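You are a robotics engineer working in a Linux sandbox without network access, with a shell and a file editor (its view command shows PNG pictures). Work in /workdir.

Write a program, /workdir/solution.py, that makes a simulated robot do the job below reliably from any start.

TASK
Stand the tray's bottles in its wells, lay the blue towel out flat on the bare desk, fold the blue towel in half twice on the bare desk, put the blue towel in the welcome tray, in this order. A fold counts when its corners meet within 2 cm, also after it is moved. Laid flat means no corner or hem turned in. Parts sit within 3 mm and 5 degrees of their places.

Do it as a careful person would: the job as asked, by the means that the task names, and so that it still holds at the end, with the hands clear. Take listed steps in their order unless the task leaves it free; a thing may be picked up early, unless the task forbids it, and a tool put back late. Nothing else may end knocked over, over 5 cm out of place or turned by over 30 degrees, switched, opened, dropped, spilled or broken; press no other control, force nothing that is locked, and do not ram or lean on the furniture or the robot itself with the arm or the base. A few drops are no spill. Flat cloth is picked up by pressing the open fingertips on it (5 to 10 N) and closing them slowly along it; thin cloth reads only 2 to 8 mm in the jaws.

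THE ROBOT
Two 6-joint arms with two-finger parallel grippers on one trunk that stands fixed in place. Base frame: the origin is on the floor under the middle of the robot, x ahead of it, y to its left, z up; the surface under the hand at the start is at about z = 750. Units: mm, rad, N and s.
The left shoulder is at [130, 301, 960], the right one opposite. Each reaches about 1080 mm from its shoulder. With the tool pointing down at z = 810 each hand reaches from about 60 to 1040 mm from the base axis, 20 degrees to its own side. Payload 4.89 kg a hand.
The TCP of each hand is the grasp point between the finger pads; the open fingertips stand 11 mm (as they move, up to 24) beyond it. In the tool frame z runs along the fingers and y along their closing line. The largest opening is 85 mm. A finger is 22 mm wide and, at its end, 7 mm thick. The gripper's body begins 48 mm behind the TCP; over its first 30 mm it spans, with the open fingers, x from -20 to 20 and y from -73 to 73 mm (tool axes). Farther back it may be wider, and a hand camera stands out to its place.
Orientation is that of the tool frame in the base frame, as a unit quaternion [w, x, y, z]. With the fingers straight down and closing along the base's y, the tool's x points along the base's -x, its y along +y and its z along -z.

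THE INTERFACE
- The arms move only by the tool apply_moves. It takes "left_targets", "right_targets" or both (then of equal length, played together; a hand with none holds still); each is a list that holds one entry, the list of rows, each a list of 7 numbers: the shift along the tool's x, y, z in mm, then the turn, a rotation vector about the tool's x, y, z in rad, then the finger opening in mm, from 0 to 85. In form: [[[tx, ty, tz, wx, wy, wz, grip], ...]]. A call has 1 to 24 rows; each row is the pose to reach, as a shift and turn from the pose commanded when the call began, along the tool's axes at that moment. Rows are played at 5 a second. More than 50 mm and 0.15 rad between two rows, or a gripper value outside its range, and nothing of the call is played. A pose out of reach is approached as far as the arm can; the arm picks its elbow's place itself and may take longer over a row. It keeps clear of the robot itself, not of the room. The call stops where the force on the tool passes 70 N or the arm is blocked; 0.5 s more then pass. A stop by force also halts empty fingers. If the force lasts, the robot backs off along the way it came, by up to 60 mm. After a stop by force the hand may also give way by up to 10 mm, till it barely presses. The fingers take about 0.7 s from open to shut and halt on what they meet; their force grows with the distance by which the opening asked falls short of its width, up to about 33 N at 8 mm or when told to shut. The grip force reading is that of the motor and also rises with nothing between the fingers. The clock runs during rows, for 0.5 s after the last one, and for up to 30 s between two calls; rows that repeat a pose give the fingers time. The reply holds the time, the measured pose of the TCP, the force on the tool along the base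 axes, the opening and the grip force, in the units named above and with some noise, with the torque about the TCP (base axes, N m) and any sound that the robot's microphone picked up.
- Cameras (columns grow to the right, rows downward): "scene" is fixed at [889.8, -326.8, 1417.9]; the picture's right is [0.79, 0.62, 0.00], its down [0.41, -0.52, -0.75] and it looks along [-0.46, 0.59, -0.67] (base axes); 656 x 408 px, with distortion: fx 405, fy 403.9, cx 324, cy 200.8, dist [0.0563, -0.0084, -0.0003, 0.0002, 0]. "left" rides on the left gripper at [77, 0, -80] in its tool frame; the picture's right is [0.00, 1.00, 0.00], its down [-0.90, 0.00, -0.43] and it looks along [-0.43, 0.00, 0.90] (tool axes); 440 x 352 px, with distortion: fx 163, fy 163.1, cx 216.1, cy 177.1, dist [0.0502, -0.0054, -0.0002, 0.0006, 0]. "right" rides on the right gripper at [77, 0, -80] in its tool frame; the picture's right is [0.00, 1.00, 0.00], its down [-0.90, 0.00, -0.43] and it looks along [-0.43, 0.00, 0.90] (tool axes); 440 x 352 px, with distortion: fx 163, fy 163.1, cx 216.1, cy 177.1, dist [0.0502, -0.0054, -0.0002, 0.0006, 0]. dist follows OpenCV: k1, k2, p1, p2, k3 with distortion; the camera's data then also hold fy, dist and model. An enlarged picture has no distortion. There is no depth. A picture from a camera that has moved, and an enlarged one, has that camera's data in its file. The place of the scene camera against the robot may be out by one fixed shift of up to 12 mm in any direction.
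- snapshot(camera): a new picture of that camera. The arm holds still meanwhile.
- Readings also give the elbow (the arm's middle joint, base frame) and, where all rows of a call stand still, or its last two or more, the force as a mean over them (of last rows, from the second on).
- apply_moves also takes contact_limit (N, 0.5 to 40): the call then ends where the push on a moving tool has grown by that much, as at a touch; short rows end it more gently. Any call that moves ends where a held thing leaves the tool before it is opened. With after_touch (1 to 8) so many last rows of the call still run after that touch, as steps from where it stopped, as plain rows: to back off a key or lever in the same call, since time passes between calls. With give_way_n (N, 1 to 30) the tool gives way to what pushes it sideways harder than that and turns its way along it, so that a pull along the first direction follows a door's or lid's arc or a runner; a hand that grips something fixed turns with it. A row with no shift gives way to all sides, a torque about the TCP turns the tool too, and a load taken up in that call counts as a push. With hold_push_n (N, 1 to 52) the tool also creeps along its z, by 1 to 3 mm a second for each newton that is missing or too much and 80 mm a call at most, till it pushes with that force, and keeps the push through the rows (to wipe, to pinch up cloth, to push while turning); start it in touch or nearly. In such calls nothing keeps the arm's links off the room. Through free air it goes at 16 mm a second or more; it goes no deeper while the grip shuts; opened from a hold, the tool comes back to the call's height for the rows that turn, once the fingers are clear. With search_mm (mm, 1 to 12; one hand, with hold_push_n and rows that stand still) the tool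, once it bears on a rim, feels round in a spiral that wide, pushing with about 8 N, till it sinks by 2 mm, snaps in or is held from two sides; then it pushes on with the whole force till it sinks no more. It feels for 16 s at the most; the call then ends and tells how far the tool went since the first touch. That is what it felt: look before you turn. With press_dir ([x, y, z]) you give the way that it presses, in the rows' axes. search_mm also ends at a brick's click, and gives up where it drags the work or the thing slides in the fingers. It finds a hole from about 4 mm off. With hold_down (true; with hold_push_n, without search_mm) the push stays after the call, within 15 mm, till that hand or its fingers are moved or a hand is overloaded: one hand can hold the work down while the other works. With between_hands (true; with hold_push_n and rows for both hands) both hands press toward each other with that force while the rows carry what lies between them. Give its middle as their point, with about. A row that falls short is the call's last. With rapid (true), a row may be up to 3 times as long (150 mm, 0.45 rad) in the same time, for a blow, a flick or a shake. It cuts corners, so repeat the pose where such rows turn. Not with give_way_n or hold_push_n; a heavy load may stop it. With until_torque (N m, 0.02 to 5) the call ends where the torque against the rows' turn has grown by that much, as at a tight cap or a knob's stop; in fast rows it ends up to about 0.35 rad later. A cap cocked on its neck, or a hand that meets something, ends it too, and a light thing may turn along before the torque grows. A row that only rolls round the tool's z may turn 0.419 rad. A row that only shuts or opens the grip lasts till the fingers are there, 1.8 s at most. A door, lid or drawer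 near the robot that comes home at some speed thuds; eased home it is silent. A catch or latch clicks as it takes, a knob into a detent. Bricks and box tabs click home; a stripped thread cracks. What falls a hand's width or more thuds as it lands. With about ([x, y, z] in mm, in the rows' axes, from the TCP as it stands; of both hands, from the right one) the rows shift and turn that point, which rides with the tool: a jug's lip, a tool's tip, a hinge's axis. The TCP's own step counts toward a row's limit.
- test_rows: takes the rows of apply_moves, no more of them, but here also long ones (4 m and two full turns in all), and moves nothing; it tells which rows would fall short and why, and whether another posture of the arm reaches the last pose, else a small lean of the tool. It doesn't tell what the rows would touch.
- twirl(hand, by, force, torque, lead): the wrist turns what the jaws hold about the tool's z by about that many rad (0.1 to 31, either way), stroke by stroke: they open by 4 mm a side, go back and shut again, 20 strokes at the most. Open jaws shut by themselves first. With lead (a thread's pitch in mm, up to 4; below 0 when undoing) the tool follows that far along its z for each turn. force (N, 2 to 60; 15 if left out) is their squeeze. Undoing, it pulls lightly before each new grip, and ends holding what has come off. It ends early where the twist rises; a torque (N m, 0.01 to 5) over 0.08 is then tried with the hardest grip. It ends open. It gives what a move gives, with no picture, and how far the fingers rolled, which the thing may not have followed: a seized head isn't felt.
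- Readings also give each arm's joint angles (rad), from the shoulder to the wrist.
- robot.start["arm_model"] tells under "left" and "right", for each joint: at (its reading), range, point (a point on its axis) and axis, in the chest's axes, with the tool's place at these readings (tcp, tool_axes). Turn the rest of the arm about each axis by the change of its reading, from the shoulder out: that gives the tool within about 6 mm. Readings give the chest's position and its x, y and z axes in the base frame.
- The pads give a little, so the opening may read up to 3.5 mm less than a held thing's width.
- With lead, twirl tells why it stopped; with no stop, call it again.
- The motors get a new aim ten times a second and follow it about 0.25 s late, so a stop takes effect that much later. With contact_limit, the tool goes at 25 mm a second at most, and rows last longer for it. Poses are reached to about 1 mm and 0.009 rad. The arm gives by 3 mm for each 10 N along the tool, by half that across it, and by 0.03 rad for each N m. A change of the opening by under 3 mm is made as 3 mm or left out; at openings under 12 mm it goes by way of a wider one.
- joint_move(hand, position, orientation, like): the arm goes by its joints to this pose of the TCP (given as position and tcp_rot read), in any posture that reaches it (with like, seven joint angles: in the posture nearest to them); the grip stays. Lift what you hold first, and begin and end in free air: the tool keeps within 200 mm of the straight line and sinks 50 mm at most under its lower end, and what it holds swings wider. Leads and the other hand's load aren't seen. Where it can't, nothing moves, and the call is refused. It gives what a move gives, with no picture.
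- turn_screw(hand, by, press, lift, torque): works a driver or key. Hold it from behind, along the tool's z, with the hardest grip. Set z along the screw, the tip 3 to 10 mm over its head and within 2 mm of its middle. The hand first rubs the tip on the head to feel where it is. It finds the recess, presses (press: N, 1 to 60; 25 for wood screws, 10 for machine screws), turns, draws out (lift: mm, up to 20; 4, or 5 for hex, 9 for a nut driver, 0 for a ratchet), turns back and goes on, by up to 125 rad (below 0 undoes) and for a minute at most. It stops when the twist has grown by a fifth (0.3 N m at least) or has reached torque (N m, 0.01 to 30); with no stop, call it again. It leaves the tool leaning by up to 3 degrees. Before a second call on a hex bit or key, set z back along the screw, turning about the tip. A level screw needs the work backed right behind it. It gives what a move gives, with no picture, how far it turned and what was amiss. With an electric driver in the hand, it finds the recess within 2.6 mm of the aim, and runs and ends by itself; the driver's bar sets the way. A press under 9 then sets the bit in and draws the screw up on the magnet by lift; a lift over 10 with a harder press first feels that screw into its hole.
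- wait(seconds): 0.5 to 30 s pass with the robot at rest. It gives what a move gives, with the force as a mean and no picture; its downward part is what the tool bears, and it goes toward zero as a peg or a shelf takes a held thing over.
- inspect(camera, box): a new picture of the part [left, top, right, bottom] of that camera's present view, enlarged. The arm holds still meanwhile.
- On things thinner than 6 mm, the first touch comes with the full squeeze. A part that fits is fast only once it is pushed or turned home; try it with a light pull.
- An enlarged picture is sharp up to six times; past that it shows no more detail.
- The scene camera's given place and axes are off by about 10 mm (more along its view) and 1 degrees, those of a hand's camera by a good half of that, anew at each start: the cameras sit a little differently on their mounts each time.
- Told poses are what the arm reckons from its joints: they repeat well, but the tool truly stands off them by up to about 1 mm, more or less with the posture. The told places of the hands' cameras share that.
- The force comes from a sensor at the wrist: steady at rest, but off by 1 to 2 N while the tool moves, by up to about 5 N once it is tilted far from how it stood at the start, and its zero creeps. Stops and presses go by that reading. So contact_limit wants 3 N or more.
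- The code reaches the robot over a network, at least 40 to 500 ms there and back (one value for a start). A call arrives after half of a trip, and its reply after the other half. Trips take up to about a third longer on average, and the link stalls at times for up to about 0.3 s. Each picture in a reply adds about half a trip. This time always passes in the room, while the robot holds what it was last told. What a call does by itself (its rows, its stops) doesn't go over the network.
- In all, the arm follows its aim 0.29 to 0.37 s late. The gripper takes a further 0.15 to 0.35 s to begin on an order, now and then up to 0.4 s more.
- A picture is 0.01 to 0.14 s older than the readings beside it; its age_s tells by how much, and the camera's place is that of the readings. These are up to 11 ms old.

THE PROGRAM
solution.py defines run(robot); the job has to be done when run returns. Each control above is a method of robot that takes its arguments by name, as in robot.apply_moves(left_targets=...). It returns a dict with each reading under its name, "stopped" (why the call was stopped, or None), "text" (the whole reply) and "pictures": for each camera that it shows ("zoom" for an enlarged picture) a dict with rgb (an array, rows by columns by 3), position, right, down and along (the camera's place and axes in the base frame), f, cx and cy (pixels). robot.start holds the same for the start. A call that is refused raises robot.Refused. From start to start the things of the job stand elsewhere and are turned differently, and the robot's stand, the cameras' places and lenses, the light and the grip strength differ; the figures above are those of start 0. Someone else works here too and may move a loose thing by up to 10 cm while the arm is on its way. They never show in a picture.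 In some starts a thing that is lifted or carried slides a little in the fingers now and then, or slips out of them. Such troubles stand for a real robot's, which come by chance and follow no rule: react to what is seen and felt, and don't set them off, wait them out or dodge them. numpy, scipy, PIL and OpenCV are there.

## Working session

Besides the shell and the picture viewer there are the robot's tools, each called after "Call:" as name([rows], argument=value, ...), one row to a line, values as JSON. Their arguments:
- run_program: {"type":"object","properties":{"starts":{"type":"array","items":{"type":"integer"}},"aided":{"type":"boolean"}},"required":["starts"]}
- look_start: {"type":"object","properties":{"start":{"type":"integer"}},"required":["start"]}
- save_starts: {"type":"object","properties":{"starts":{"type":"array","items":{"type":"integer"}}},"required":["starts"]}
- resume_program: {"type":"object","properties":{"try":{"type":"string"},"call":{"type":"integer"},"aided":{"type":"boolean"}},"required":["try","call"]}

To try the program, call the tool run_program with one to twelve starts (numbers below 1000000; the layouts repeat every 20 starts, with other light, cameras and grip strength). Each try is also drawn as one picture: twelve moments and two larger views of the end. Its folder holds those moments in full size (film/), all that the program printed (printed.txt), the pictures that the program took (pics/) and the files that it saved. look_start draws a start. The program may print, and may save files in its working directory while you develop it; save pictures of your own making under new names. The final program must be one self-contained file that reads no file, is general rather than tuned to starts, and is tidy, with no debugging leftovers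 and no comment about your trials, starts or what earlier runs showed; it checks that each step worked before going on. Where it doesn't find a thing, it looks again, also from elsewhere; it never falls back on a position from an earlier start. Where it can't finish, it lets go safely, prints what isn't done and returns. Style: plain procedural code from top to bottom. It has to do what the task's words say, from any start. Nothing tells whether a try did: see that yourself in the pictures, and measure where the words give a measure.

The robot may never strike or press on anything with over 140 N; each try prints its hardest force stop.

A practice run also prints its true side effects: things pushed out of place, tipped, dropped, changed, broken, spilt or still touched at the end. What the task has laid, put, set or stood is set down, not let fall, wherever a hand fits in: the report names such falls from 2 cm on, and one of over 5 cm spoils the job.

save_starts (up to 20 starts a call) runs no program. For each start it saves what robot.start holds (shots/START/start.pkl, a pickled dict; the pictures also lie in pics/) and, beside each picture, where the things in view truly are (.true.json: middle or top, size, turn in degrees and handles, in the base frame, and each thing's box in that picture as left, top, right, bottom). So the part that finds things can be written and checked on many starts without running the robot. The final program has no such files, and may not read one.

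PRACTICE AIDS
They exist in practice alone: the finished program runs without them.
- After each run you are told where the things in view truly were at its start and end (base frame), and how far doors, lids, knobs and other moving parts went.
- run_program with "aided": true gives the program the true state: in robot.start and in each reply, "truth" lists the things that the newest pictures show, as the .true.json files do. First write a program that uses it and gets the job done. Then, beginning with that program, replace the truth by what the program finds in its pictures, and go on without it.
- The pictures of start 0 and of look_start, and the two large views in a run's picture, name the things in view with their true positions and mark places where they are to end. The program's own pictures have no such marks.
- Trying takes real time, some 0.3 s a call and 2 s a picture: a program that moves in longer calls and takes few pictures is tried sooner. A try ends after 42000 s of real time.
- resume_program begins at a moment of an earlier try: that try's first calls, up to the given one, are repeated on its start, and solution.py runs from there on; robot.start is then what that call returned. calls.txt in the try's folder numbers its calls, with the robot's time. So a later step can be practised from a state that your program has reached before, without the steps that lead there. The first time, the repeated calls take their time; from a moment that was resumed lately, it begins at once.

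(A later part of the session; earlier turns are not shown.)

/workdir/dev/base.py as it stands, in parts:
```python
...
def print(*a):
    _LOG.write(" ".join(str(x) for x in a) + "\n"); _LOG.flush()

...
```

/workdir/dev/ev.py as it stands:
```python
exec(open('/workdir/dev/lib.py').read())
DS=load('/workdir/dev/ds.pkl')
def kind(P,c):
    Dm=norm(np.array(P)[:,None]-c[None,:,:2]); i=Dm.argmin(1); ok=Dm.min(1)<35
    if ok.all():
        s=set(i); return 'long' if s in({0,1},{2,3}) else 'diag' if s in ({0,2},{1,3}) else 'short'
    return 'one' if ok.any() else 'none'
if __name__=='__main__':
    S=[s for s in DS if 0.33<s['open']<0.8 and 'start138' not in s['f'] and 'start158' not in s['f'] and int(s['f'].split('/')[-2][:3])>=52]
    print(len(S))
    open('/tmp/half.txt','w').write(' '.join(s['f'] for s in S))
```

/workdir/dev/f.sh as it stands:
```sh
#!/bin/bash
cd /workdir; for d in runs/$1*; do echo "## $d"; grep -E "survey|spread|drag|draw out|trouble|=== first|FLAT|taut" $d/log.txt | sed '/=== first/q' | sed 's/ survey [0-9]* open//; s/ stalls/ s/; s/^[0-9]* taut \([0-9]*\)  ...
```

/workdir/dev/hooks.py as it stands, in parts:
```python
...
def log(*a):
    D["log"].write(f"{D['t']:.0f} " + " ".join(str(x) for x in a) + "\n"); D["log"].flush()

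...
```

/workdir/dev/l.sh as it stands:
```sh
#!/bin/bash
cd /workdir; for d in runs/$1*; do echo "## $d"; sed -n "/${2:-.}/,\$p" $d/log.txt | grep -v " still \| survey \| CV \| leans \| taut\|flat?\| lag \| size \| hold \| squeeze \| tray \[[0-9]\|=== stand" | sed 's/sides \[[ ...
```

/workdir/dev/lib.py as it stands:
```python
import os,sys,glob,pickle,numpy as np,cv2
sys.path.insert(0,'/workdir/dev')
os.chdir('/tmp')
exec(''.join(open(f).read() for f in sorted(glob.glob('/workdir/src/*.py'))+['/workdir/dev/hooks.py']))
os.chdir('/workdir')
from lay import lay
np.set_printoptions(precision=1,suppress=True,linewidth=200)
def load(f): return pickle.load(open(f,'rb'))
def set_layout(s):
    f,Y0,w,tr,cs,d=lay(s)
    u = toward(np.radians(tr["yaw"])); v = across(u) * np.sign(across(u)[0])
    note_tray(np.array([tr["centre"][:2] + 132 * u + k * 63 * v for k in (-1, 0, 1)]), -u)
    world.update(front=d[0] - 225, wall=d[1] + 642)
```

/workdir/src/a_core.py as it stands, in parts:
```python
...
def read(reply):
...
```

Call:
run_program(starts=[138,158,178,124,156,119,127,157,135,129,134,141], aided=true)

```text
start 138: the program ran to its end; ended at 256 s after 102 calls; force stops 0; side effects: none; picture: runs/093_start138/film.png
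truly, at the start (base frame, mm): welcome tray middle [558.0, -6.0, 764.0], turned 93.0 degrees; mouthwash bottle middle [583.0, -110.0, 798.0], turned 93.0 degrees; mouthwash bottle middle [534.0, -40.0, 798.0], turned 93.0 degrees; mouthwash bottle middle [571.0, 34.0, 798.0], turned 93.0 degrees; blue towel middle [585.0, 377.0, 771.0], its own corners [[588.0, 424.0, 753.0], [656.0, 312.0, 753.0], [591.0, 261.0, 754.0], [476.0, 460.0, 753.0]], 28% lying open; bare desk top [615.0, 194.0, 750.0], turned -90.0 degrees; welcome tray top [559.0, -39.0, 756.0], turned 93.0 degrees; white box middle [812.0, -50.0, 825.0], turned -93.0 degrees
truly, at the end (base frame, mm): welcome tray middle [558.0, -6.0, 764.0], turned 93.0 degrees; mouthwash bottle middle [583.0, -110.0, 798.0], turned 93.0 degrees; mouthwash bottle middle [534.0, -40.0, 798.0], turned 93.0 degrees; mouthwash bottle middle [571.0, 34.0, 798.0], turned 93.0 degrees; blue towel middle [565.0, 433.0, 753.0], its own corners [[418.0, 628.0, 753.0], [416.0, 240.0, 753.0], [711.0, 233.0, 753.0], [707.0, 631.0, 753.0]], 98% lying open; bare desk top [615.0, 194.0, 750.0], turned -90.0 degrees; welcome tray top [559.0, -39.0, 756.0], turned 93.0 degrees

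start 158: the program ran to its end; ended at 166 s after 75 calls; force stops 0; side effects: none; picture: runs/093_start158/film.png
truly, at the start (base frame, mm): welcome tray middle [558.0, -6.0, 764.0], turned 93.0 degrees; mouthwash bottle middle [583.0, -110.0, 798.0], turned 93.0 degrees; mouthwash bottle middle [534.0, -40.0, 798.0], turned 93.0 degrees; mouthwash bottle middle [571.0, 34.0, 798.0], turned 93.0 degrees; blue towel middle [585.0, 377.0, 771.0], its own corners [[588.0, 424.0, 753.0], [656.0, 312.0, 753.0], [591.0, 261.0, 754.0], [476.0, 460.0, 753.0]], 28% lying open; bare desk top [615.0, 194.0, 750.0], turned -90.0 degrees; welcome tray top [559.0, -39.0, 756.0], turned 93.0 degrees; white box middle [812.0, -50.0, 825.0], turned -93.0 degrees
truly, at the end (base frame, mm): welcome tray middle [558.0, -6.0, 764.0], turned 93.0 degrees; mouthwash bottle middle [583.0, -110.0, 798.0], turned 93.0 degrees; mouthwash bottle middle [534.0, -40.0, 798.0], turned 93.0 degrees; mouthwash bottle middle [571.0, 34.0, 798.0], turned 93.0 degrees; blue towel middle [562.0, 430.0, 753.0], its own corners [[413.0, 626.0, 753.0], [411.0, 237.0, 754.0], [706.0, 231.0, 753.0], [705.0, 629.0, 753.0]], 100% lying open; bare desk top [615.0, 194.0, 750.0], turned -90.0 degrees; welcome tray top [559.0, -39.0, 756.0], turned 93.0 degrees

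start 178: the program ran to its end; ended at 140 s after 57 calls; force stops 0; side effects: none; picture: runs/093_start178/film.png
truly, at the start (base frame, mm): welcome tray middle [558.0, -6.0, 764.0], turned 93.0 degrees; mouthwash bottle middle [583.0, -110.0, 798.0], turned 93.0 degrees; mouthwash bottle middle [534.0, -40.0, 798.0], turned 93.0 degrees; mouthwash bottle middle [571.0, 34.0, 798.0], turned 93.0 degrees; blue towel middle [585.0, 377.0, 771.0], its own corners [[588.0, 424.0, 753.0], [656.0, 312.0, 753.0], [591.0, 261.0, 754.0], [476.0, 460.0, 753.0]], 28% lying open; bare desk top [615.0, 194.0, 750.0], turned -90.0 degrees; welcome tray top [559.0, -39.0, 756.0], turned 93.0 degrees; white box middle [812.0, -50.0, 825.0], turned -93.0 degrees
truly, at the end (base frame, mm): welcome tray middle [558.0, -6.0, 764.0], turned 93.0 degrees; mouthwash bottle middle [583.0, -110.0, 798.0], turned 93.0 degrees; mouthwash bottle middle [534.0, -40.0, 798.0], turned 93.0 degrees; mouthwash bottle middle [571.0, 34.0, 798.0], turned 93.0 degrees; blue towel middle [579.0, 424.0, 753.0], its own corners [[412.0, 605.0, 753.0], [466.0, 212.0, 753.0], [753.0, 252.0, 753.0], [699.0, 635.0, 753.0]], 99% lying open; bare desk top [615.0, 194.0, 750.0], turned -90.0 degrees; welcome tray top [559.0, -39.0, 756.0], turned 93.0 degrees

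start 124: the program ran to its end; ended at 206 s after 78 calls; force stops 0; side effects: none; picture: runs/093_start124/film.png
truly, at the start (base frame, mm): welcome tray middle [575.0, 53.0, 764.0], turned -89.0 degrees; mouthwash bottle middle [552.0, 158.0, 798.0], turned -89.0 degrees; mouthwash bottle middle [599.0, 87.0, 798.0], turned -89.0 degrees; mouthwash bottle middle [561.0, 14.0, 798.0], turned -89.0 degrees; blue towel middle [635.0, 427.0, 771.0], its own corners [[638.0, 474.0, 753.0], [706.0, 362.0, 753.0], [641.0, 311.0, 754.0], [526.0, 510.0, 753.0]], 28% lying open; bare desk top [665.0, 244.0, 750.0], turned -90.0 degrees; welcome tray top [574.0, 86.0, 756.0], turned -89.0 degrees
truly, at the end (base frame, mm): welcome tray middle [575.0, 53.0, 764.0], turned -89.0 degrees; mouthwash bottle middle [552.0, 158.0, 798.0], turned -89.0 degrees; mouthwash bottle middle [599.0, 87.0, 798.0], turned -89.0 degrees; mouthwash bottle middle [561.0, 14.0, 798.0], turned -89.0 degrees; blue towel middle [613.0, 449.0, 753.0], its own corners [[461.0, 643.0, 753.0], [462.0, 256.0, 754.0], [757.0, 251.0, 753.0], [755.0, 649.0, 753.0]], 98% lying open; bare desk top [665.0, 244.0, 750.0], turned -90.0 degrees; welcome tray top [574.0, 86.0, 756.0], turned -89.0 degrees

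start 156: the program ran to its end; ended at 286 s after 108 calls; force stops 0; side effects: none; picture: runs/093_start156/film.png
truly, at the start (base frame, mm): welcome tray middle [627.0, 5.0, 764.0], turned -88.0 degrees; mouthwash bottle middle [605.0, 109.0, 798.0], turned -88.0 degrees; mouthwash bottle middle [651.0, 38.0, 798.0], turned -88.0 degrees; mouthwash bottle middle [613.0, -35.0, 798.0], turned -88.0 degrees; blue towel middle [702.0, 373.0, 771.0], its own corners [[705.0, 419.0, 753.0], [773.0, 308.0, 754.0], [708.0, 256.0, 753.0], [595.0, 458.0, 753.0]], 28% lying open; bare desk top [715.0, 194.0, 750.0], turned -90.0 degrees; welcome tray top [626.0, 37.0, 756.0], turned -88.0 degrees
truly, at the end (base frame, mm): welcome tray middle [627.0, 5.0, 764.0], turned -88.0 degrees; mouthwash bottle middle [605.0, 109.0, 798.0], turned -88.0 degrees; mouthwash bottle middle [651.0, 38.0, 798.0], turned -88.0 degrees; mouthwash bottle middle [613.0, -35.0, 798.0], turned -88.0 degrees; blue towel middle [727.0, 396.0, 756.0], its own corners [[579.0, 557.0, 753.0], [671.0, 173.0, 753.0], [664.0, 267.0, 759.0], [764.0, 599.0, 758.0]], 65% lying open; bare desk top [715.0, 194.0, 750.0], turned -90.0 degrees; welcome tray top [626.0, 37.0, 756.0], turned -88.0 degrees

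start 119: the program ran to its end; ended at 262 s after 108 calls; force stops 0; side effects: none; picture: runs/093_start119/film.png
truly, at the start (base frame, mm): welcome tray middle [532.0, 152.0, 764.0], turned -93.0 degrees; mouthwash bottle middle [517.0, 258.0, 798.0], turned -93.0 degrees; mouthwash bottle middle [559.0, 184.0, 798.0], turned -93.0 degrees; mouthwash bottle middle [515.0, 114.0, 798.0], turned -93.0 degrees; blue towel middle [585.0, 527.0, 771.0], its own corners [[588.0, 574.0, 753.0], [656.0, 462.0, 753.0], [591.0, 411.0, 754.0], [476.0, 610.0, 753.0]], 28% lying open; bare desk top [615.0, 344.0, 750.0], turned -90.0 degrees; welcome tray top [534.0, 185.0, 756.0], turned -93.0 degrees
truly, at the end (base frame, mm): welcome tray middle [532.0, 152.0, 764.0], turned -93.0 degrees; mouthwash bottle middle [517.0, 258.0, 798.0], turned -93.0 degrees; mouthwash bottle middle [559.0, 184.0, 798.0], turned -93.0 degrees; mouthwash bottle middle [515.0, 114.0, 798.0], turned -93.0 degrees; blue towel middle [564.0, 539.0, 753.0], its own corners [[707.0, 739.0, 759.0], [720.0, 349.0, 758.0], [426.0, 335.0, 753.0], [413.0, 730.0, 753.0]], 100% lying open; bare desk top [615.0, 344.0, 750.0], turned -90.0 degrees; welcome tray top [534.0, 185.0, 756.0], turned -93.0 degrees

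start 127: the program ran to its end; ended at 232 s after 94 calls; force stops 0; side effects: none; picture: runs/093_start127/film.png
truly, at the start (base frame, mm): welcome tray middle [584.0, 155.0, 764.0], turned -91.0 degrees; mouthwash bottle middle [565.0, 260.0, 798.0], turned -91.0 degrees; mouthwash bottle middle [609.0, 187.0, 798.0], turned -91.0 degrees; mouthwash bottle middle [568.0, 116.0, 798.0], turned -91.0 degrees; blue towel middle [653.0, 527.0, 771.0], its own corners [[661.0, 571.0, 753.0], [729.0, 460.0, 753.0], [662.0, 410.0, 755.0], [546.0, 605.0, 753.0]], 30% lying open; bare desk top [665.0, 344.0, 750.0], turned -90.0 degrees; welcome tray top [584.0, 188.0, 756.0], turned -91.0 degrees; white box middle [863.0, 100.0, 825.0], turned -93.0 degrees
truly, at the end (base frame, mm): welcome tray middle [584.0, 155.0, 764.0], turned -91.0 degrees; mouthwash bottle middle [565.0, 260.0, 798.0], turned -91.0 degrees; mouthwash bottle middle [609.0, 187.0, 798.0], turned -91.0 degrees; mouthwash bottle middle [568.0, 116.0, 798.0], turned -91.0 degrees; blue towel middle [661.0, 574.0, 758.0], its own corners [[741.0, 814.0, 772.0], [516.0, 496.0, 753.0], [760.0, 341.0, 757.0], [518.0, 647.0, 755.0]], 55% lying open; bare desk top [665.0, 344.0, 750.0], turned -90.0 degrees; welcome tray top [584.0, 188.0, 756.0], turned -91.0 degrees

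start 157: the program ran to its end; ended at 220 s after 98 calls; force stops 0; side effects: none; picture: runs/093_start157/film.png
truly, at the start (base frame, mm): welcome tray middle [580.0, 159.0, 764.0], turned 94.0 degrees; mouthwash bottle middle [607.0, 55.0, 798.0], turned 94.0 degrees; mouthwash bottle middle [557.0, 124.0, 798.0], turned 94.0 degrees; mouthwash bottle middle [592.0, 199.0, 798.0], turned 94.0 degrees; blue towel middle [618.0, 460.0, 771.0], its own corners [[625.0, 508.0, 753.0], [696.0, 398.0, 753.0], [622.0, 340.0, 755.0], [516.0, 547.0, 753.0]], 29% lying open; bare desk top [665.0, 294.0, 750.0], turned -90.0 degrees; welcome tray top [582.0, 126.0, 756.0], turned 94.0 degrees
truly, at the end (base frame, mm): welcome tray middle [580.0, 159.0, 764.0], turned 94.0 degrees; mouthwash bottle middle [607.0, 55.0, 798.0], turned 94.0 degrees; mouthwash bottle middle [557.0, 124.0, 798.0], turned 94.0 degrees; mouthwash bottle middle [592.0, 199.0, 798.0], turned 94.0 degrees; blue towel middle [612.0, 580.0, 753.0], its own corners [[756.0, 780.0, 759.0], [759.0, 389.0, 760.0], [468.0, 377.0, 753.0], [463.0, 774.0, 753.0]], 100% lying open; bare desk top [665.0, 294.0, 750.0], turned -90.0 degrees; welcome tray top [582.0, 126.0, 756.0], turned 94.0 degrees

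start 135: the program ran to its end; ended at 254 s after 97 calls; force stops 0; side effects: none; picture: runs/093_start135/film.png
truly, at the start (base frame, mm): welcome tray middle [552.0, 69.0, 764.0], turned -93.0 degrees; mouthwash bottle middle [537.0, 175.0, 798.0], turned -93.0 degrees; mouthwash bottle middle [579.0, 101.0, 798.0], turned -93.0 degrees; mouthwash bottle middle [536.0, 31.0, 798.0], turned -93.0 degrees; blue towel middle [599.0, 383.0, 770.0], its own corners [[608.0, 431.0, 753.0], [671.0, 322.0, 754.0], [608.0, 260.0, 757.0], [505.0, 478.0, 753.0]], 31% lying open; bare desk top [615.0, 194.0, 750.0], turned -90.0 degrees; welcome tray top [554.0, 102.0, 756.0], turned -93.0 degrees
truly, at the end (base frame, mm): welcome tray middle [552.0, 69.0, 764.0], turned -93.0 degrees; mouthwash bottle middle [537.0, 175.0, 798.0], turned -93.0 degrees; mouthwash bottle middle [579.0, 101.0, 798.0], turned -93.0 degrees; mouthwash bottle middle [536.0, 31.0, 798.0], turned -93.0 degrees; blue towel middle [664.0, 472.0, 771.0], its own corners [[642.0, 643.0, 753.0], [694.0, 274.0, 761.0], [579.0, 508.0, 753.0], [626.0, 578.0, 753.0]], 28% lying open; bare desk top [615.0, 194.0, 750.0], turned -90.0 degrees; welcome tray top [554.0, 102.0, 756.0], turned -93.0 degrees

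start 129: the program ran to its end; ended at 187 s after 76 calls; force stops 0; side effects: none; picture: runs/093_start129/film.png
truly, at the start (base frame, mm): welcome tray middle [634.0, 104.0, 764.0], turned -85.0 degrees; mouthwash bottle middle [605.0, 207.0, 798.0], turned -85.0 degrees; mouthwash bottle middle [656.0, 140.0, 798.0], turned -85.0 degrees; mouthwash bottle middle [623.0, 64.0, 798.0], turned -85.0 degrees; blue towel middle [661.0, 470.0, 770.0], its own corners [[664.0, 518.0, 753.0], [737.0, 417.0, 754.0], [690.0, 352.0, 753.0], [551.0, 549.0, 754.0]], 31% lying open; bare desk top [715.0, 294.0, 750.0], turned -90.0 degrees; welcome tray top [631.0, 137.0, 756.0], turned -85.0 degrees
truly, at the end (base frame, mm): welcome tray middle [634.0, 104.0, 764.0], turned -85.0 degrees; mouthwash bottle middle [605.0, 207.0, 798.0], turned -85.0 degrees; mouthwash bottle middle [656.0, 140.0, 798.0], turned -85.0 degrees; mouthwash bottle middle [623.0, 64.0, 798.0], turned -85.0 degrees; blue towel middle [666.0, 505.0, 753.0], its own corners [[515.0, 698.0, 753.0], [515.0, 313.0, 754.0], [808.0, 307.0, 753.0], [805.0, 703.0, 753.0]], 98% lying open; bare desk top [715.0, 294.0, 750.0], turned -90.0 degrees; welcome tray top [631.0, 137.0, 756.0], turned -85.0 degrees

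start 134: the program ran to its end; ended at 229 s after 97 calls; force stops 0; side effects: none; picture: runs/093_start134/film.png
truly, at the start (base frame, mm): welcome tray middle [607.0, 49.0, 764.0], turned -87.0 degrees; mouthwash bottle middle [582.0, 153.0, 798.0], turned -87.0 degrees; mouthwash bottle middle [630.0, 84.0, 798.0], turned -87.0 degrees; mouthwash bottle middle [594.0, 10.0, 798.0], turned -87.0 degrees; blue towel middle [632.0, 411.0, 770.0], its own corners [[643.0, 458.0, 753.0], [713.0, 347.0, 753.0], [641.0, 303.0, 756.0], [535.0, 494.0, 753.0]], 28% lying open; bare desk top [665.0, 244.0, 750.0], turned -90.0 degrees; welcome tray top [606.0, 82.0, 756.0], turned -87.0 degrees; white box middle [862.0, 0.0, 825.0], turned -93.0 degrees
truly, at the end (base frame, mm): welcome tray middle [607.0, 49.0, 764.0], turned -87.0 degrees; mouthwash bottle middle [582.0, 153.0, 798.0], turned -87.0 degrees; mouthwash bottle middle [630.0, 84.0, 798.0], turned -87.0 degrees; mouthwash bottle middle [594.0, 10.0, 798.0], turned -87.0 degrees; blue towel middle [693.0, 550.0, 770.0], its own corners [[632.0, 629.0, 759.0], [709.0, 477.0, 767.0], [763.0, 461.0, 754.0], [634.0, 640.0, 753.0]], 22% lying open; bare desk top [665.0, 244.0, 750.0], turned -90.0 degrees; welcome tray top [606.0, 82.0, 756.0], turned -87.0 degrees

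start 141: the program ran to its end; ended at 228 s after 91 calls; force stops 0; side effects: none; picture: runs/093_start141/film.png
truly, at the start (base frame, mm): welcome tray middle [497.0, 210.0, 764.0], turned -94.0 degrees; mouthwash bottle middle [485.0, 316.0, 798.0], turned -94.0 degrees; mouthwash bottle middle [525.0, 241.0, 798.0], turned -94.0 degrees; mouthwash bottle middle [479.0, 172.0, 798.0], turned -94.0 degrees; blue towel middle [519.0, 466.0, 772.0], its own corners [[527.0, 509.0, 753.0], [595.0, 401.0, 753.0], [514.0, 347.0, 790.0], [412.0, 546.0, 753.0]], 30% lying open; bare desk top [565.0, 294.0, 750.0], turned -90.0 degrees; welcome tray top [500.0, 243.0, 756.0], turned -94.0 degrees; white box middle [763.0, 50.0, 825.0], turned -93.0 degrees
truly, at the end (base frame, mm): welcome tray middle [497.0, 210.0, 764.0], turned -94.0 degrees; mouthwash bottle middle [485.0, 316.0, 798.0], turned -94.0 degrees; mouthwash bottle middle [525.0, 241.0, 798.0], turned -94.0 degrees; mouthwash bottle middle [479.0, 172.0, 798.0], turned -94.0 degrees; blue towel middle [455.0, 518.0, 770.0], its own corners [[425.0, 570.0, 753.0], [386.0, 427.0, 753.0], [538.0, 501.0, 757.0], [443.0, 631.0, 753.0]], 25% lying open; bare desk top [565.0, 294.0, 750.0], turned -90.0 degrees; welcome tray top [500.0, 243.0, 756.0], turned -94.0 degrees
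```

```bash
cd /workdir; dev/f.sh 093; cat > dev/q.sh <<'EOF'
#!/bin/bash
cd /workdir; for d in runs/$1*; do echo -n "## $d "; sed -n '/spread/,$p' $d/log.txt | grep -E "spread|squeeze|touched|drag" | awk -v m=${2:-1} '/spread|drag/{n++} n<=m' | sed 's/^[0-9]* //; s/squeeze [a-z]* //; s/\(spread\|drag\).*/\1/; s/\[[^,]*,[^,]*, \([^]]*\)\]/F\1/; s/touched left/L/; s/touched right/R/' | tr '\n' '|'; echo; done
EOF
chmod +x dev/q.sh; dev/q.sh 093 1
```

```text
## runs/093_start119
55 0.28 top 821 [[197,252,753],[265,140,753],[200,89,754],[85,288,753]] > spread False 60 [[197,116],[102,301]] s 0 > span 206 o 4.8 7.2
127 0.53 top 802 [[54,217,753],[273,-11,755],[271,14,772],[295,387,766]] > spread False 801 [[82,222],[281,16]] s 0 > span 287 o 4.8 3.2
200 0.54 top 784 [[264,481,760],[47,192,754],[296,40,757],[69,355,753]] > spread False 654 [[72,194],[279,474]] s 1 > span 356 o 4.0 4.4
262 1.0 top 759 [[316,417,759],[329,27,758],[35,13,753],[22,408,753]]
## runs/093_start124
57 0.28 top 821 [[197,252,753],[265,140,753],[200,89,754],[85,288,753]] > spread False 60 [[198,116],[103,302]] s 0 > span 213 o 3.6 3.6
145 0.93 top 789 [[24,401,753],[69,7,753],[334,42,788],[319,412,753]] > spread True 963 [[50,388],[92,24]] s 0 > span 367 o 5.2 5.2
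205 0.98 top 760 [[20,421,753],[21,34,754],[316,29,753],[314,427,753]] > FLAT
## runs/093_start127
52 0.3 top 822 [[220,251,753],[288,140,753],[221,90,755],[105,285,753]] > spread False 41 [[219,118],[114,304]] s 0 > span 212 o 3.5 8.1
118 0.51 top 799 [[54,226,753],[245,56,755],[270,8,779],[298,389,761]] > drag [[251,26],[140,55]]
144 0.48 top 803 [[54,227,753],[247,57,755],[141,18,755],[306,347,753]] > spread False 84 [[82,223],[155,43]] s 0 > span 200 o 5.1 2.7
232 0.55 top 778 [[300,494,772],[75,176,753],[319,21,757],[77,327,755]]
## runs/093_start129
61 0.31 top 822 [[173,240,753],[246,139,754],[199,74,753],[60,271,754]] > spread False 92 [[190,99],[74,284]] s 0 > span 217 o 4.0 12.8
128 0.89 top 777 [[34,411,753],[55,16,753],[291,17,772],[320,397,753]] > spread True 963 [[59,396],[79,33]] s 0 > span 365 o 4.4 4.4
186 0.98 top 761 [[24,420,753],[24,35,754],[317,29,753],[314,425,753]] > FLAT
## runs/093_start134
57 0.28 top 815 [[204,239,753],[274,128,753],[202,84,756],[96,275,753]] > spread False 40 [[200,111],[112,288]] s 0 > span 201 o 3.6 5.3
143 0.72 top 774 [[36,377,753],[228,31,753],[204,164,758],[294,515,755]] > spread True 905 [[64,376],[240,55]] s 0 > span 369 o 4.4 2.7
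179 trouble stopped in row 11 (right hand): the held thing left the tool; the commanded pose is now the measured one l[3
196 0.22 top 812 [[203,434,781],[261,280,767],[313,258,754],[193,447,754]] > draw out
223 trouble the jaws did not catch the towel l[230,432,797]o=50.0 r[-40,-819,1060]o=85.2
229 0.22 top 811 [[193,410,759],[270,258,767],[324,242,754],[195,421,753]]
## runs/093_start135
58 0.31 top 824 [[219,192,753],[282,83,754],[219,21,757],[116,239,753]] > spread False 41 [[215,44],[130,251]] s 0 > span 223 o 3.5 6.1
106 trouble the towel slipped out of the jaws l[89,392,1090]o=3.5 r[88,39,1090]o=0.0
124 0.3 top 817 [[276,463,755],[51,307,753],[206,413,753],[234,448,807]] > drag [[50,306],[80,55]]
157 0.31 top 818 [[156,315,757],[79,3,761],[104,188,753],[91,232,807]] > spread False 168 [[147,291],[79,22]] s 0 > span 270 o 3.8 4.5
254 0.28 top 813 [[253,404,753],[305,35,761],[190,269,753],[237,339,753]]
## runs/093_start138
60 0.28 top 821 [[196,218,753],[264,106,753],[199,55,754],[84,254,753]] > spread False 60 [[198,80],[102,266]] s 0
100 trouble stopped in row 8 (left hand): the held thing left the tool; the commanded pose is now the measured one l[93,
119 0.31 top 816 [[192,225,753],[279,85,756],[189,29,757],[65,133,753]] > spread False 9 [[205,48],[148,234]] s 0 > span 195 o 4.4 5.1
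197 0.66 top 776 [[181,513,753],[73,147,753],[274,45,761],[182,398,758]] > spread True 894 [[198,490],[100,152]] s 0 > span 353 o 4.1 4.1
256 0.98 top 759 [[26,422,753],[24,34,753],[319,27,753],[315,425,753]]
## runs/093_start141
58 0.3 top 822 [[186,126,753],[254,18,753],[173,-36,790],[71,163,753]] > spread False 112 [[172,-32],[83,180]] s 0 > span 229 o 4.3 2.2
106 trouble stopped in row 5 (right hand): the held thing left the tool; the commanded pose is now the measured one l[-4
126 0.25 top 819 [[217,412,753],[95,389,753],[204,277,758],[262,419,753]] > drag [[25,372],[80,55]]
185 0.24 top 817 [[86,187,753],[39,61,753],[197,114,757],[109,237,753]] > spread False 100 [[184,189],[60,14]] s 0
215 trouble stopped in row 3 (right hand): the held thing left the tool; the commanded pose is now the measured one l[18
228 0.25 top 816 [[84,187,753],[45,44,753],[197,118,757],[102,248,753]]
## runs/093_start156
61 0.28 top 821 [[215,246,753],[283,135,754],[218,83,753],[105,285,753]] > spread False 38 [[216,110],[120,300]] s 0 > span 216 o 5.1 6.5
130 0.57 top 799 [[41,255,753],[226,2,753],[260,17,776],[301,394,766]] > spread False 370 [[70,256],[238,26]] s 0 > span 283 o 4.4 5.5
204 0.55 top 788 [[267,400,763],[268,16,775],[306,24,760],[59,304,753]] > spread False 838 [[87,298],[193,28]] s 1 > span 291 o 4.8 4.4
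286 0.65 top 786 [[89,384,753],[181,0,753],[174,94,759],[274,426,758]]
## runs/093_start157
59 0.29 top 822 [[185,136,753],[256,26,753],[182,-32,755],[76,175,753]] > spread False 80 [[183,-6],[92,185]] s 0 > span 213 o 3.5 4.0
126 0.57 top 793 [[44,259,753],[281,-14,763],[266,31,783],[283,410,775]] > drag [[284,-21],[140,55]]
148 0.61 top 786 [[43,263,753],[111,47,753],[218,40,762],[280,407,777]] > spread False 115 [[69,257],[138,52]] s 0 > span 223 o 3.5 4.8
219 1.0 top 761 [[316,408,759],[319,17,760],[28,5,753],[23,402,753]]
## runs/093_start158
55 0.28 top 821 [[197,217,753],[265,105,753],[200,54,754],[85,253,753]] > spread False 54 [[201,85],[103,267]] s 0 > span 207 o 4.0 4.5
119 0.89 top 779 [[18,387,753],[94,-3,753],[250,53,759],[305,431,753]] > spread True 954 [[46,376],[116,19]] s 0 > span 365 o 4.5 4.5
166 1.0 top 761 [[22,419,753],[20,30,754],[315,24,753],[314,422,753]] > FLAT
## runs/093_start178
65 0.28 top 821 [[197,216,753],[265,104,753],[200,53,754],[85,252,753]] > spread False 59 [[199,80],[103,266]] s 0 > span 210 o 3.3 5.5
140 0.99 top 759 [[21,397,753],[75,4,753],[362,44,753],[308,427,753]] > FLAT
## runs/093_start119 spread|L 7.4 F2.1|9 8.4 6.1 F3.6|5 5.2 7.7|R 5.2 F4.0|9 9.2 8.4 F2.6|0 4.8 6.1|5 7.2 13.0|
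## runs/093_start124 spread|L 7.0 F3.1|9 10.0 4.6 F3.1|5 14.4 0.1|0 4.0 45.0|R 14.5 F3.2|9 8.4 1.9 F2.9|5 4.0 32.5|0 5.6 4.6|
## runs/093_start127 spread|L 7.6 F1.9|9 8.4 2.8 F2.9|5 6.5 7.3|0 3.5 38.9|R 5.1 F1.8|9 10.0 6.4 F0.3|5 8.4 16.0|
## runs/093_start129 spread|L 7.8 F2.3|9 8.4 4.6 F3.3|5 6.8 4.7|0 4.8 23.2|R 4.1 F1.8|9 13.2 11.7 F0.5|5 4.8 1.8|0 2.9 22.6|
## runs/093_start134 spread|L 7.2 F2.3|9 9.2 2.8 F2.1|5 6.5 10.1|0 4.1 26.3|R 17.6 F3.1|9 9.2 1.0 F0.3|5 5.3 4.0|0 5.3 3.4|
## runs/093_start135 spread|L 6.4 F2.8|9 8.3 4.2 F1.7|5 6.4 3.9|0 3.8 43.6|R 17.8 F2.5|9 7.7 1.7 F1.0|5 4.5 21.6|0 0.0 35.2|
## runs/093_start138 spread|L 5.7 F1.9|9 7.1 21.7 F3.0|R 23.5 F3.1|9 8.8 2.0 F0.3|5 6.5 6.1|0 4.4 36.9|
## runs/093_start141 spread|L 7.9 F2.6|9 7.9 1.4 F1.7|5 4.7 15.3|R 6.2 F1.4|9 6.5 0.6 F0.5|5 3.2 2.9|0 2.2 32.9|
## runs/093_start156 spread|L 7.4 F2.3|9 10.1 7.1 F3.6|5 6.8 8.3|R 10.6 F1.3|9 9.7 5.5 F0.6|5 7.2 15.1|0 5.5 4.2|
## runs/093_start157 spread|L 7.1 F2.3|9 8.4 4.2 F3.3|5 6.4 7.3|0 3.5 27.2|R 3.0 F1.8|9 7.9 2.5 F2.2|5 6.4 3.1|0 4.4 19.0|
## runs/093_start158 spread|L 4.8 F1.4|9 8.3 5.4 F2.5|5 6.7 7.9|0 4.0 24.6|R 22.0 F2.0|9 8.0 2.0 F1.4|5 6.1 6.0|0 4.5 25.0|
## runs/093_start178 spread|L 5.0 F2.8|9 8.8 3.3 F3.4|5 4.4 15.1|0 3.5 31.7|R 20.8 F2.9|9 5.9 6.2 F2.8|5 5.9 5.7|0 5.9 5.6|
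```

```bash
cd /workdir && cat > /tmp/t.py <<'EOF'
exec(open('/workdir/dev/ev.py').read().split("if __name__")[0])
import collections
R=collections.defaultdict(list)
for s in DS: R[s['f'].split('/')[-2]].append(s)
for r,v in R.items():
    if int(r[:3])<77 and v[0]['open']<0.33 and max(s['open'] for s in v)<0.975 and max(s['open'] for s in v)>0.8: print(r,[s['open'] for s in v][:12])
print(sum(v[0]['open']<0.33 and max(s['open'] for s in v)>=0.975 for v in R.values()))
EOF
python3 /tmp/t.py; dev/f.sh 069_start101; dev/l.sh 069_start101 "=== first" 170 | head -40
```

```text
061_start0 [0.29, 0.9, 0.97, 0.97]
40
## runs/069_start101
207 0.3 top 823 [[186,128,753],[255,21,753],[174,-34,791],[71,165,753]] > spread False 113 [[173,-34],[84,180]] s 0 > span 233 o 4.3 2.4
269 0.98 top 764 [[19,405,753],[57,11,753],[339,40,764],[310,422,753]]
269 === first_fold 126
## runs/069_start101
269 === first_fold 126
320 === second_fold 143
330 FOLD1 call 146 len 394 widths [144, 150, 147] area 0.494 top-bottom [-2, -5] [-3, -7] z [3, 4, 7, 16]
341 pinch l[152,74,779]o=9.7
351 === even_out_on_desk 154
354 FOLD2 call 156 len 199 widths [148, 151, 153] area 0.249 along [-9, -5, -1, 16] across [-5, 2, 5, -1] XY 25 3D 34 z [4, 8, 13, 27]
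359 SETBACK the towel is no longer where it was l[191,328,877]o=85.3
363 === even_out_on_desk 160
368 FOLD2 call 162 len 199 widths [148, 151, 153] area 0.249 along [-9, -5, -1, 16] across [-5, 2, 5, -1] XY 25 3D 34 z [4, 8, 13, 27]
373 SETBACK the towel is no longer where it was l[191,328,877]o=85.3 r[63,-981,1060]o=50.4
378 === even_out_on_desk 166
382 FOLD2 call 168 len 199 widths [148, 151, 153] area 0.249 along [-9, -5, -1, 16] across [-5, 2, 5, -1] XY 25 3D 34 z [4, 8, 13, 27]
388 SETBACK the towel is no longer where it was l[191,328,877]o=85.3 r[63,-981,1060]o=50.4
392 === even_out_on_desk 172
397 FOLD2 call 174 len 199 widths [148, 151, 152] area 0.249 along [-9, -5, -1, 16] across [-5, 2, 5, -1] XY 25 3D 34 z [4, 8, 13, 27]
402 SETBACK the towel is no longer where it was l[191,328,876]o=85.3 r[63,-981,1060]o=50.4
407 === even_out_on_desk 178
411 FOLD2 call 180 len 199 widths [148, 151, 153] area 0.249 along [-9, -5, -1, 16] across [-5, 2, 5, -1] XY 25 3D 34 z [4, 8, 13, 27]
416 SETBACK the towel is no longer where it was l[191,327,877]o=85.3 r[63,-981,1060]o=50.4
421 === even_out_on_desk 184
426 FOLD2 call 186 len 199 widths [148, 151, 153] area 0.249 along [-9, -5, -1, 16] across [-5, 2, 5, -1] XY 25 3D 34 z [4, 8, 13, 27]
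431 SETBACK the towel is no longer where it was l[192,328,877]o=85.3 r[63,-981,1060]o=50.4
436 === even_out_on_desk 190
440 FOLD2 call 192 len 200 widths [148, 150, 152] area 0.249 along [-9, -5, -1, 16] across [-5, 2, 5, -1] XY 25 3D 34 z [4, 8, 13, 27]
446 SETBACK the towel is no longer where it was l[191,329,878]o=85.3 r[63,-981,1060]o=50.4
450 === even_out_on_desk 196
455 FOLD2 call 198 len 199 widths [148, 150, 152] area 0.249 along [-9, -5, -1, 16] across [-5, 2, 5, -1] XY 25 3D 34 z [4, 8, 13, 27]
460 SETBACK the towel is no longer where it was l[190,329,877]o=85.3 r[63,-981,1060]o=50.4
```

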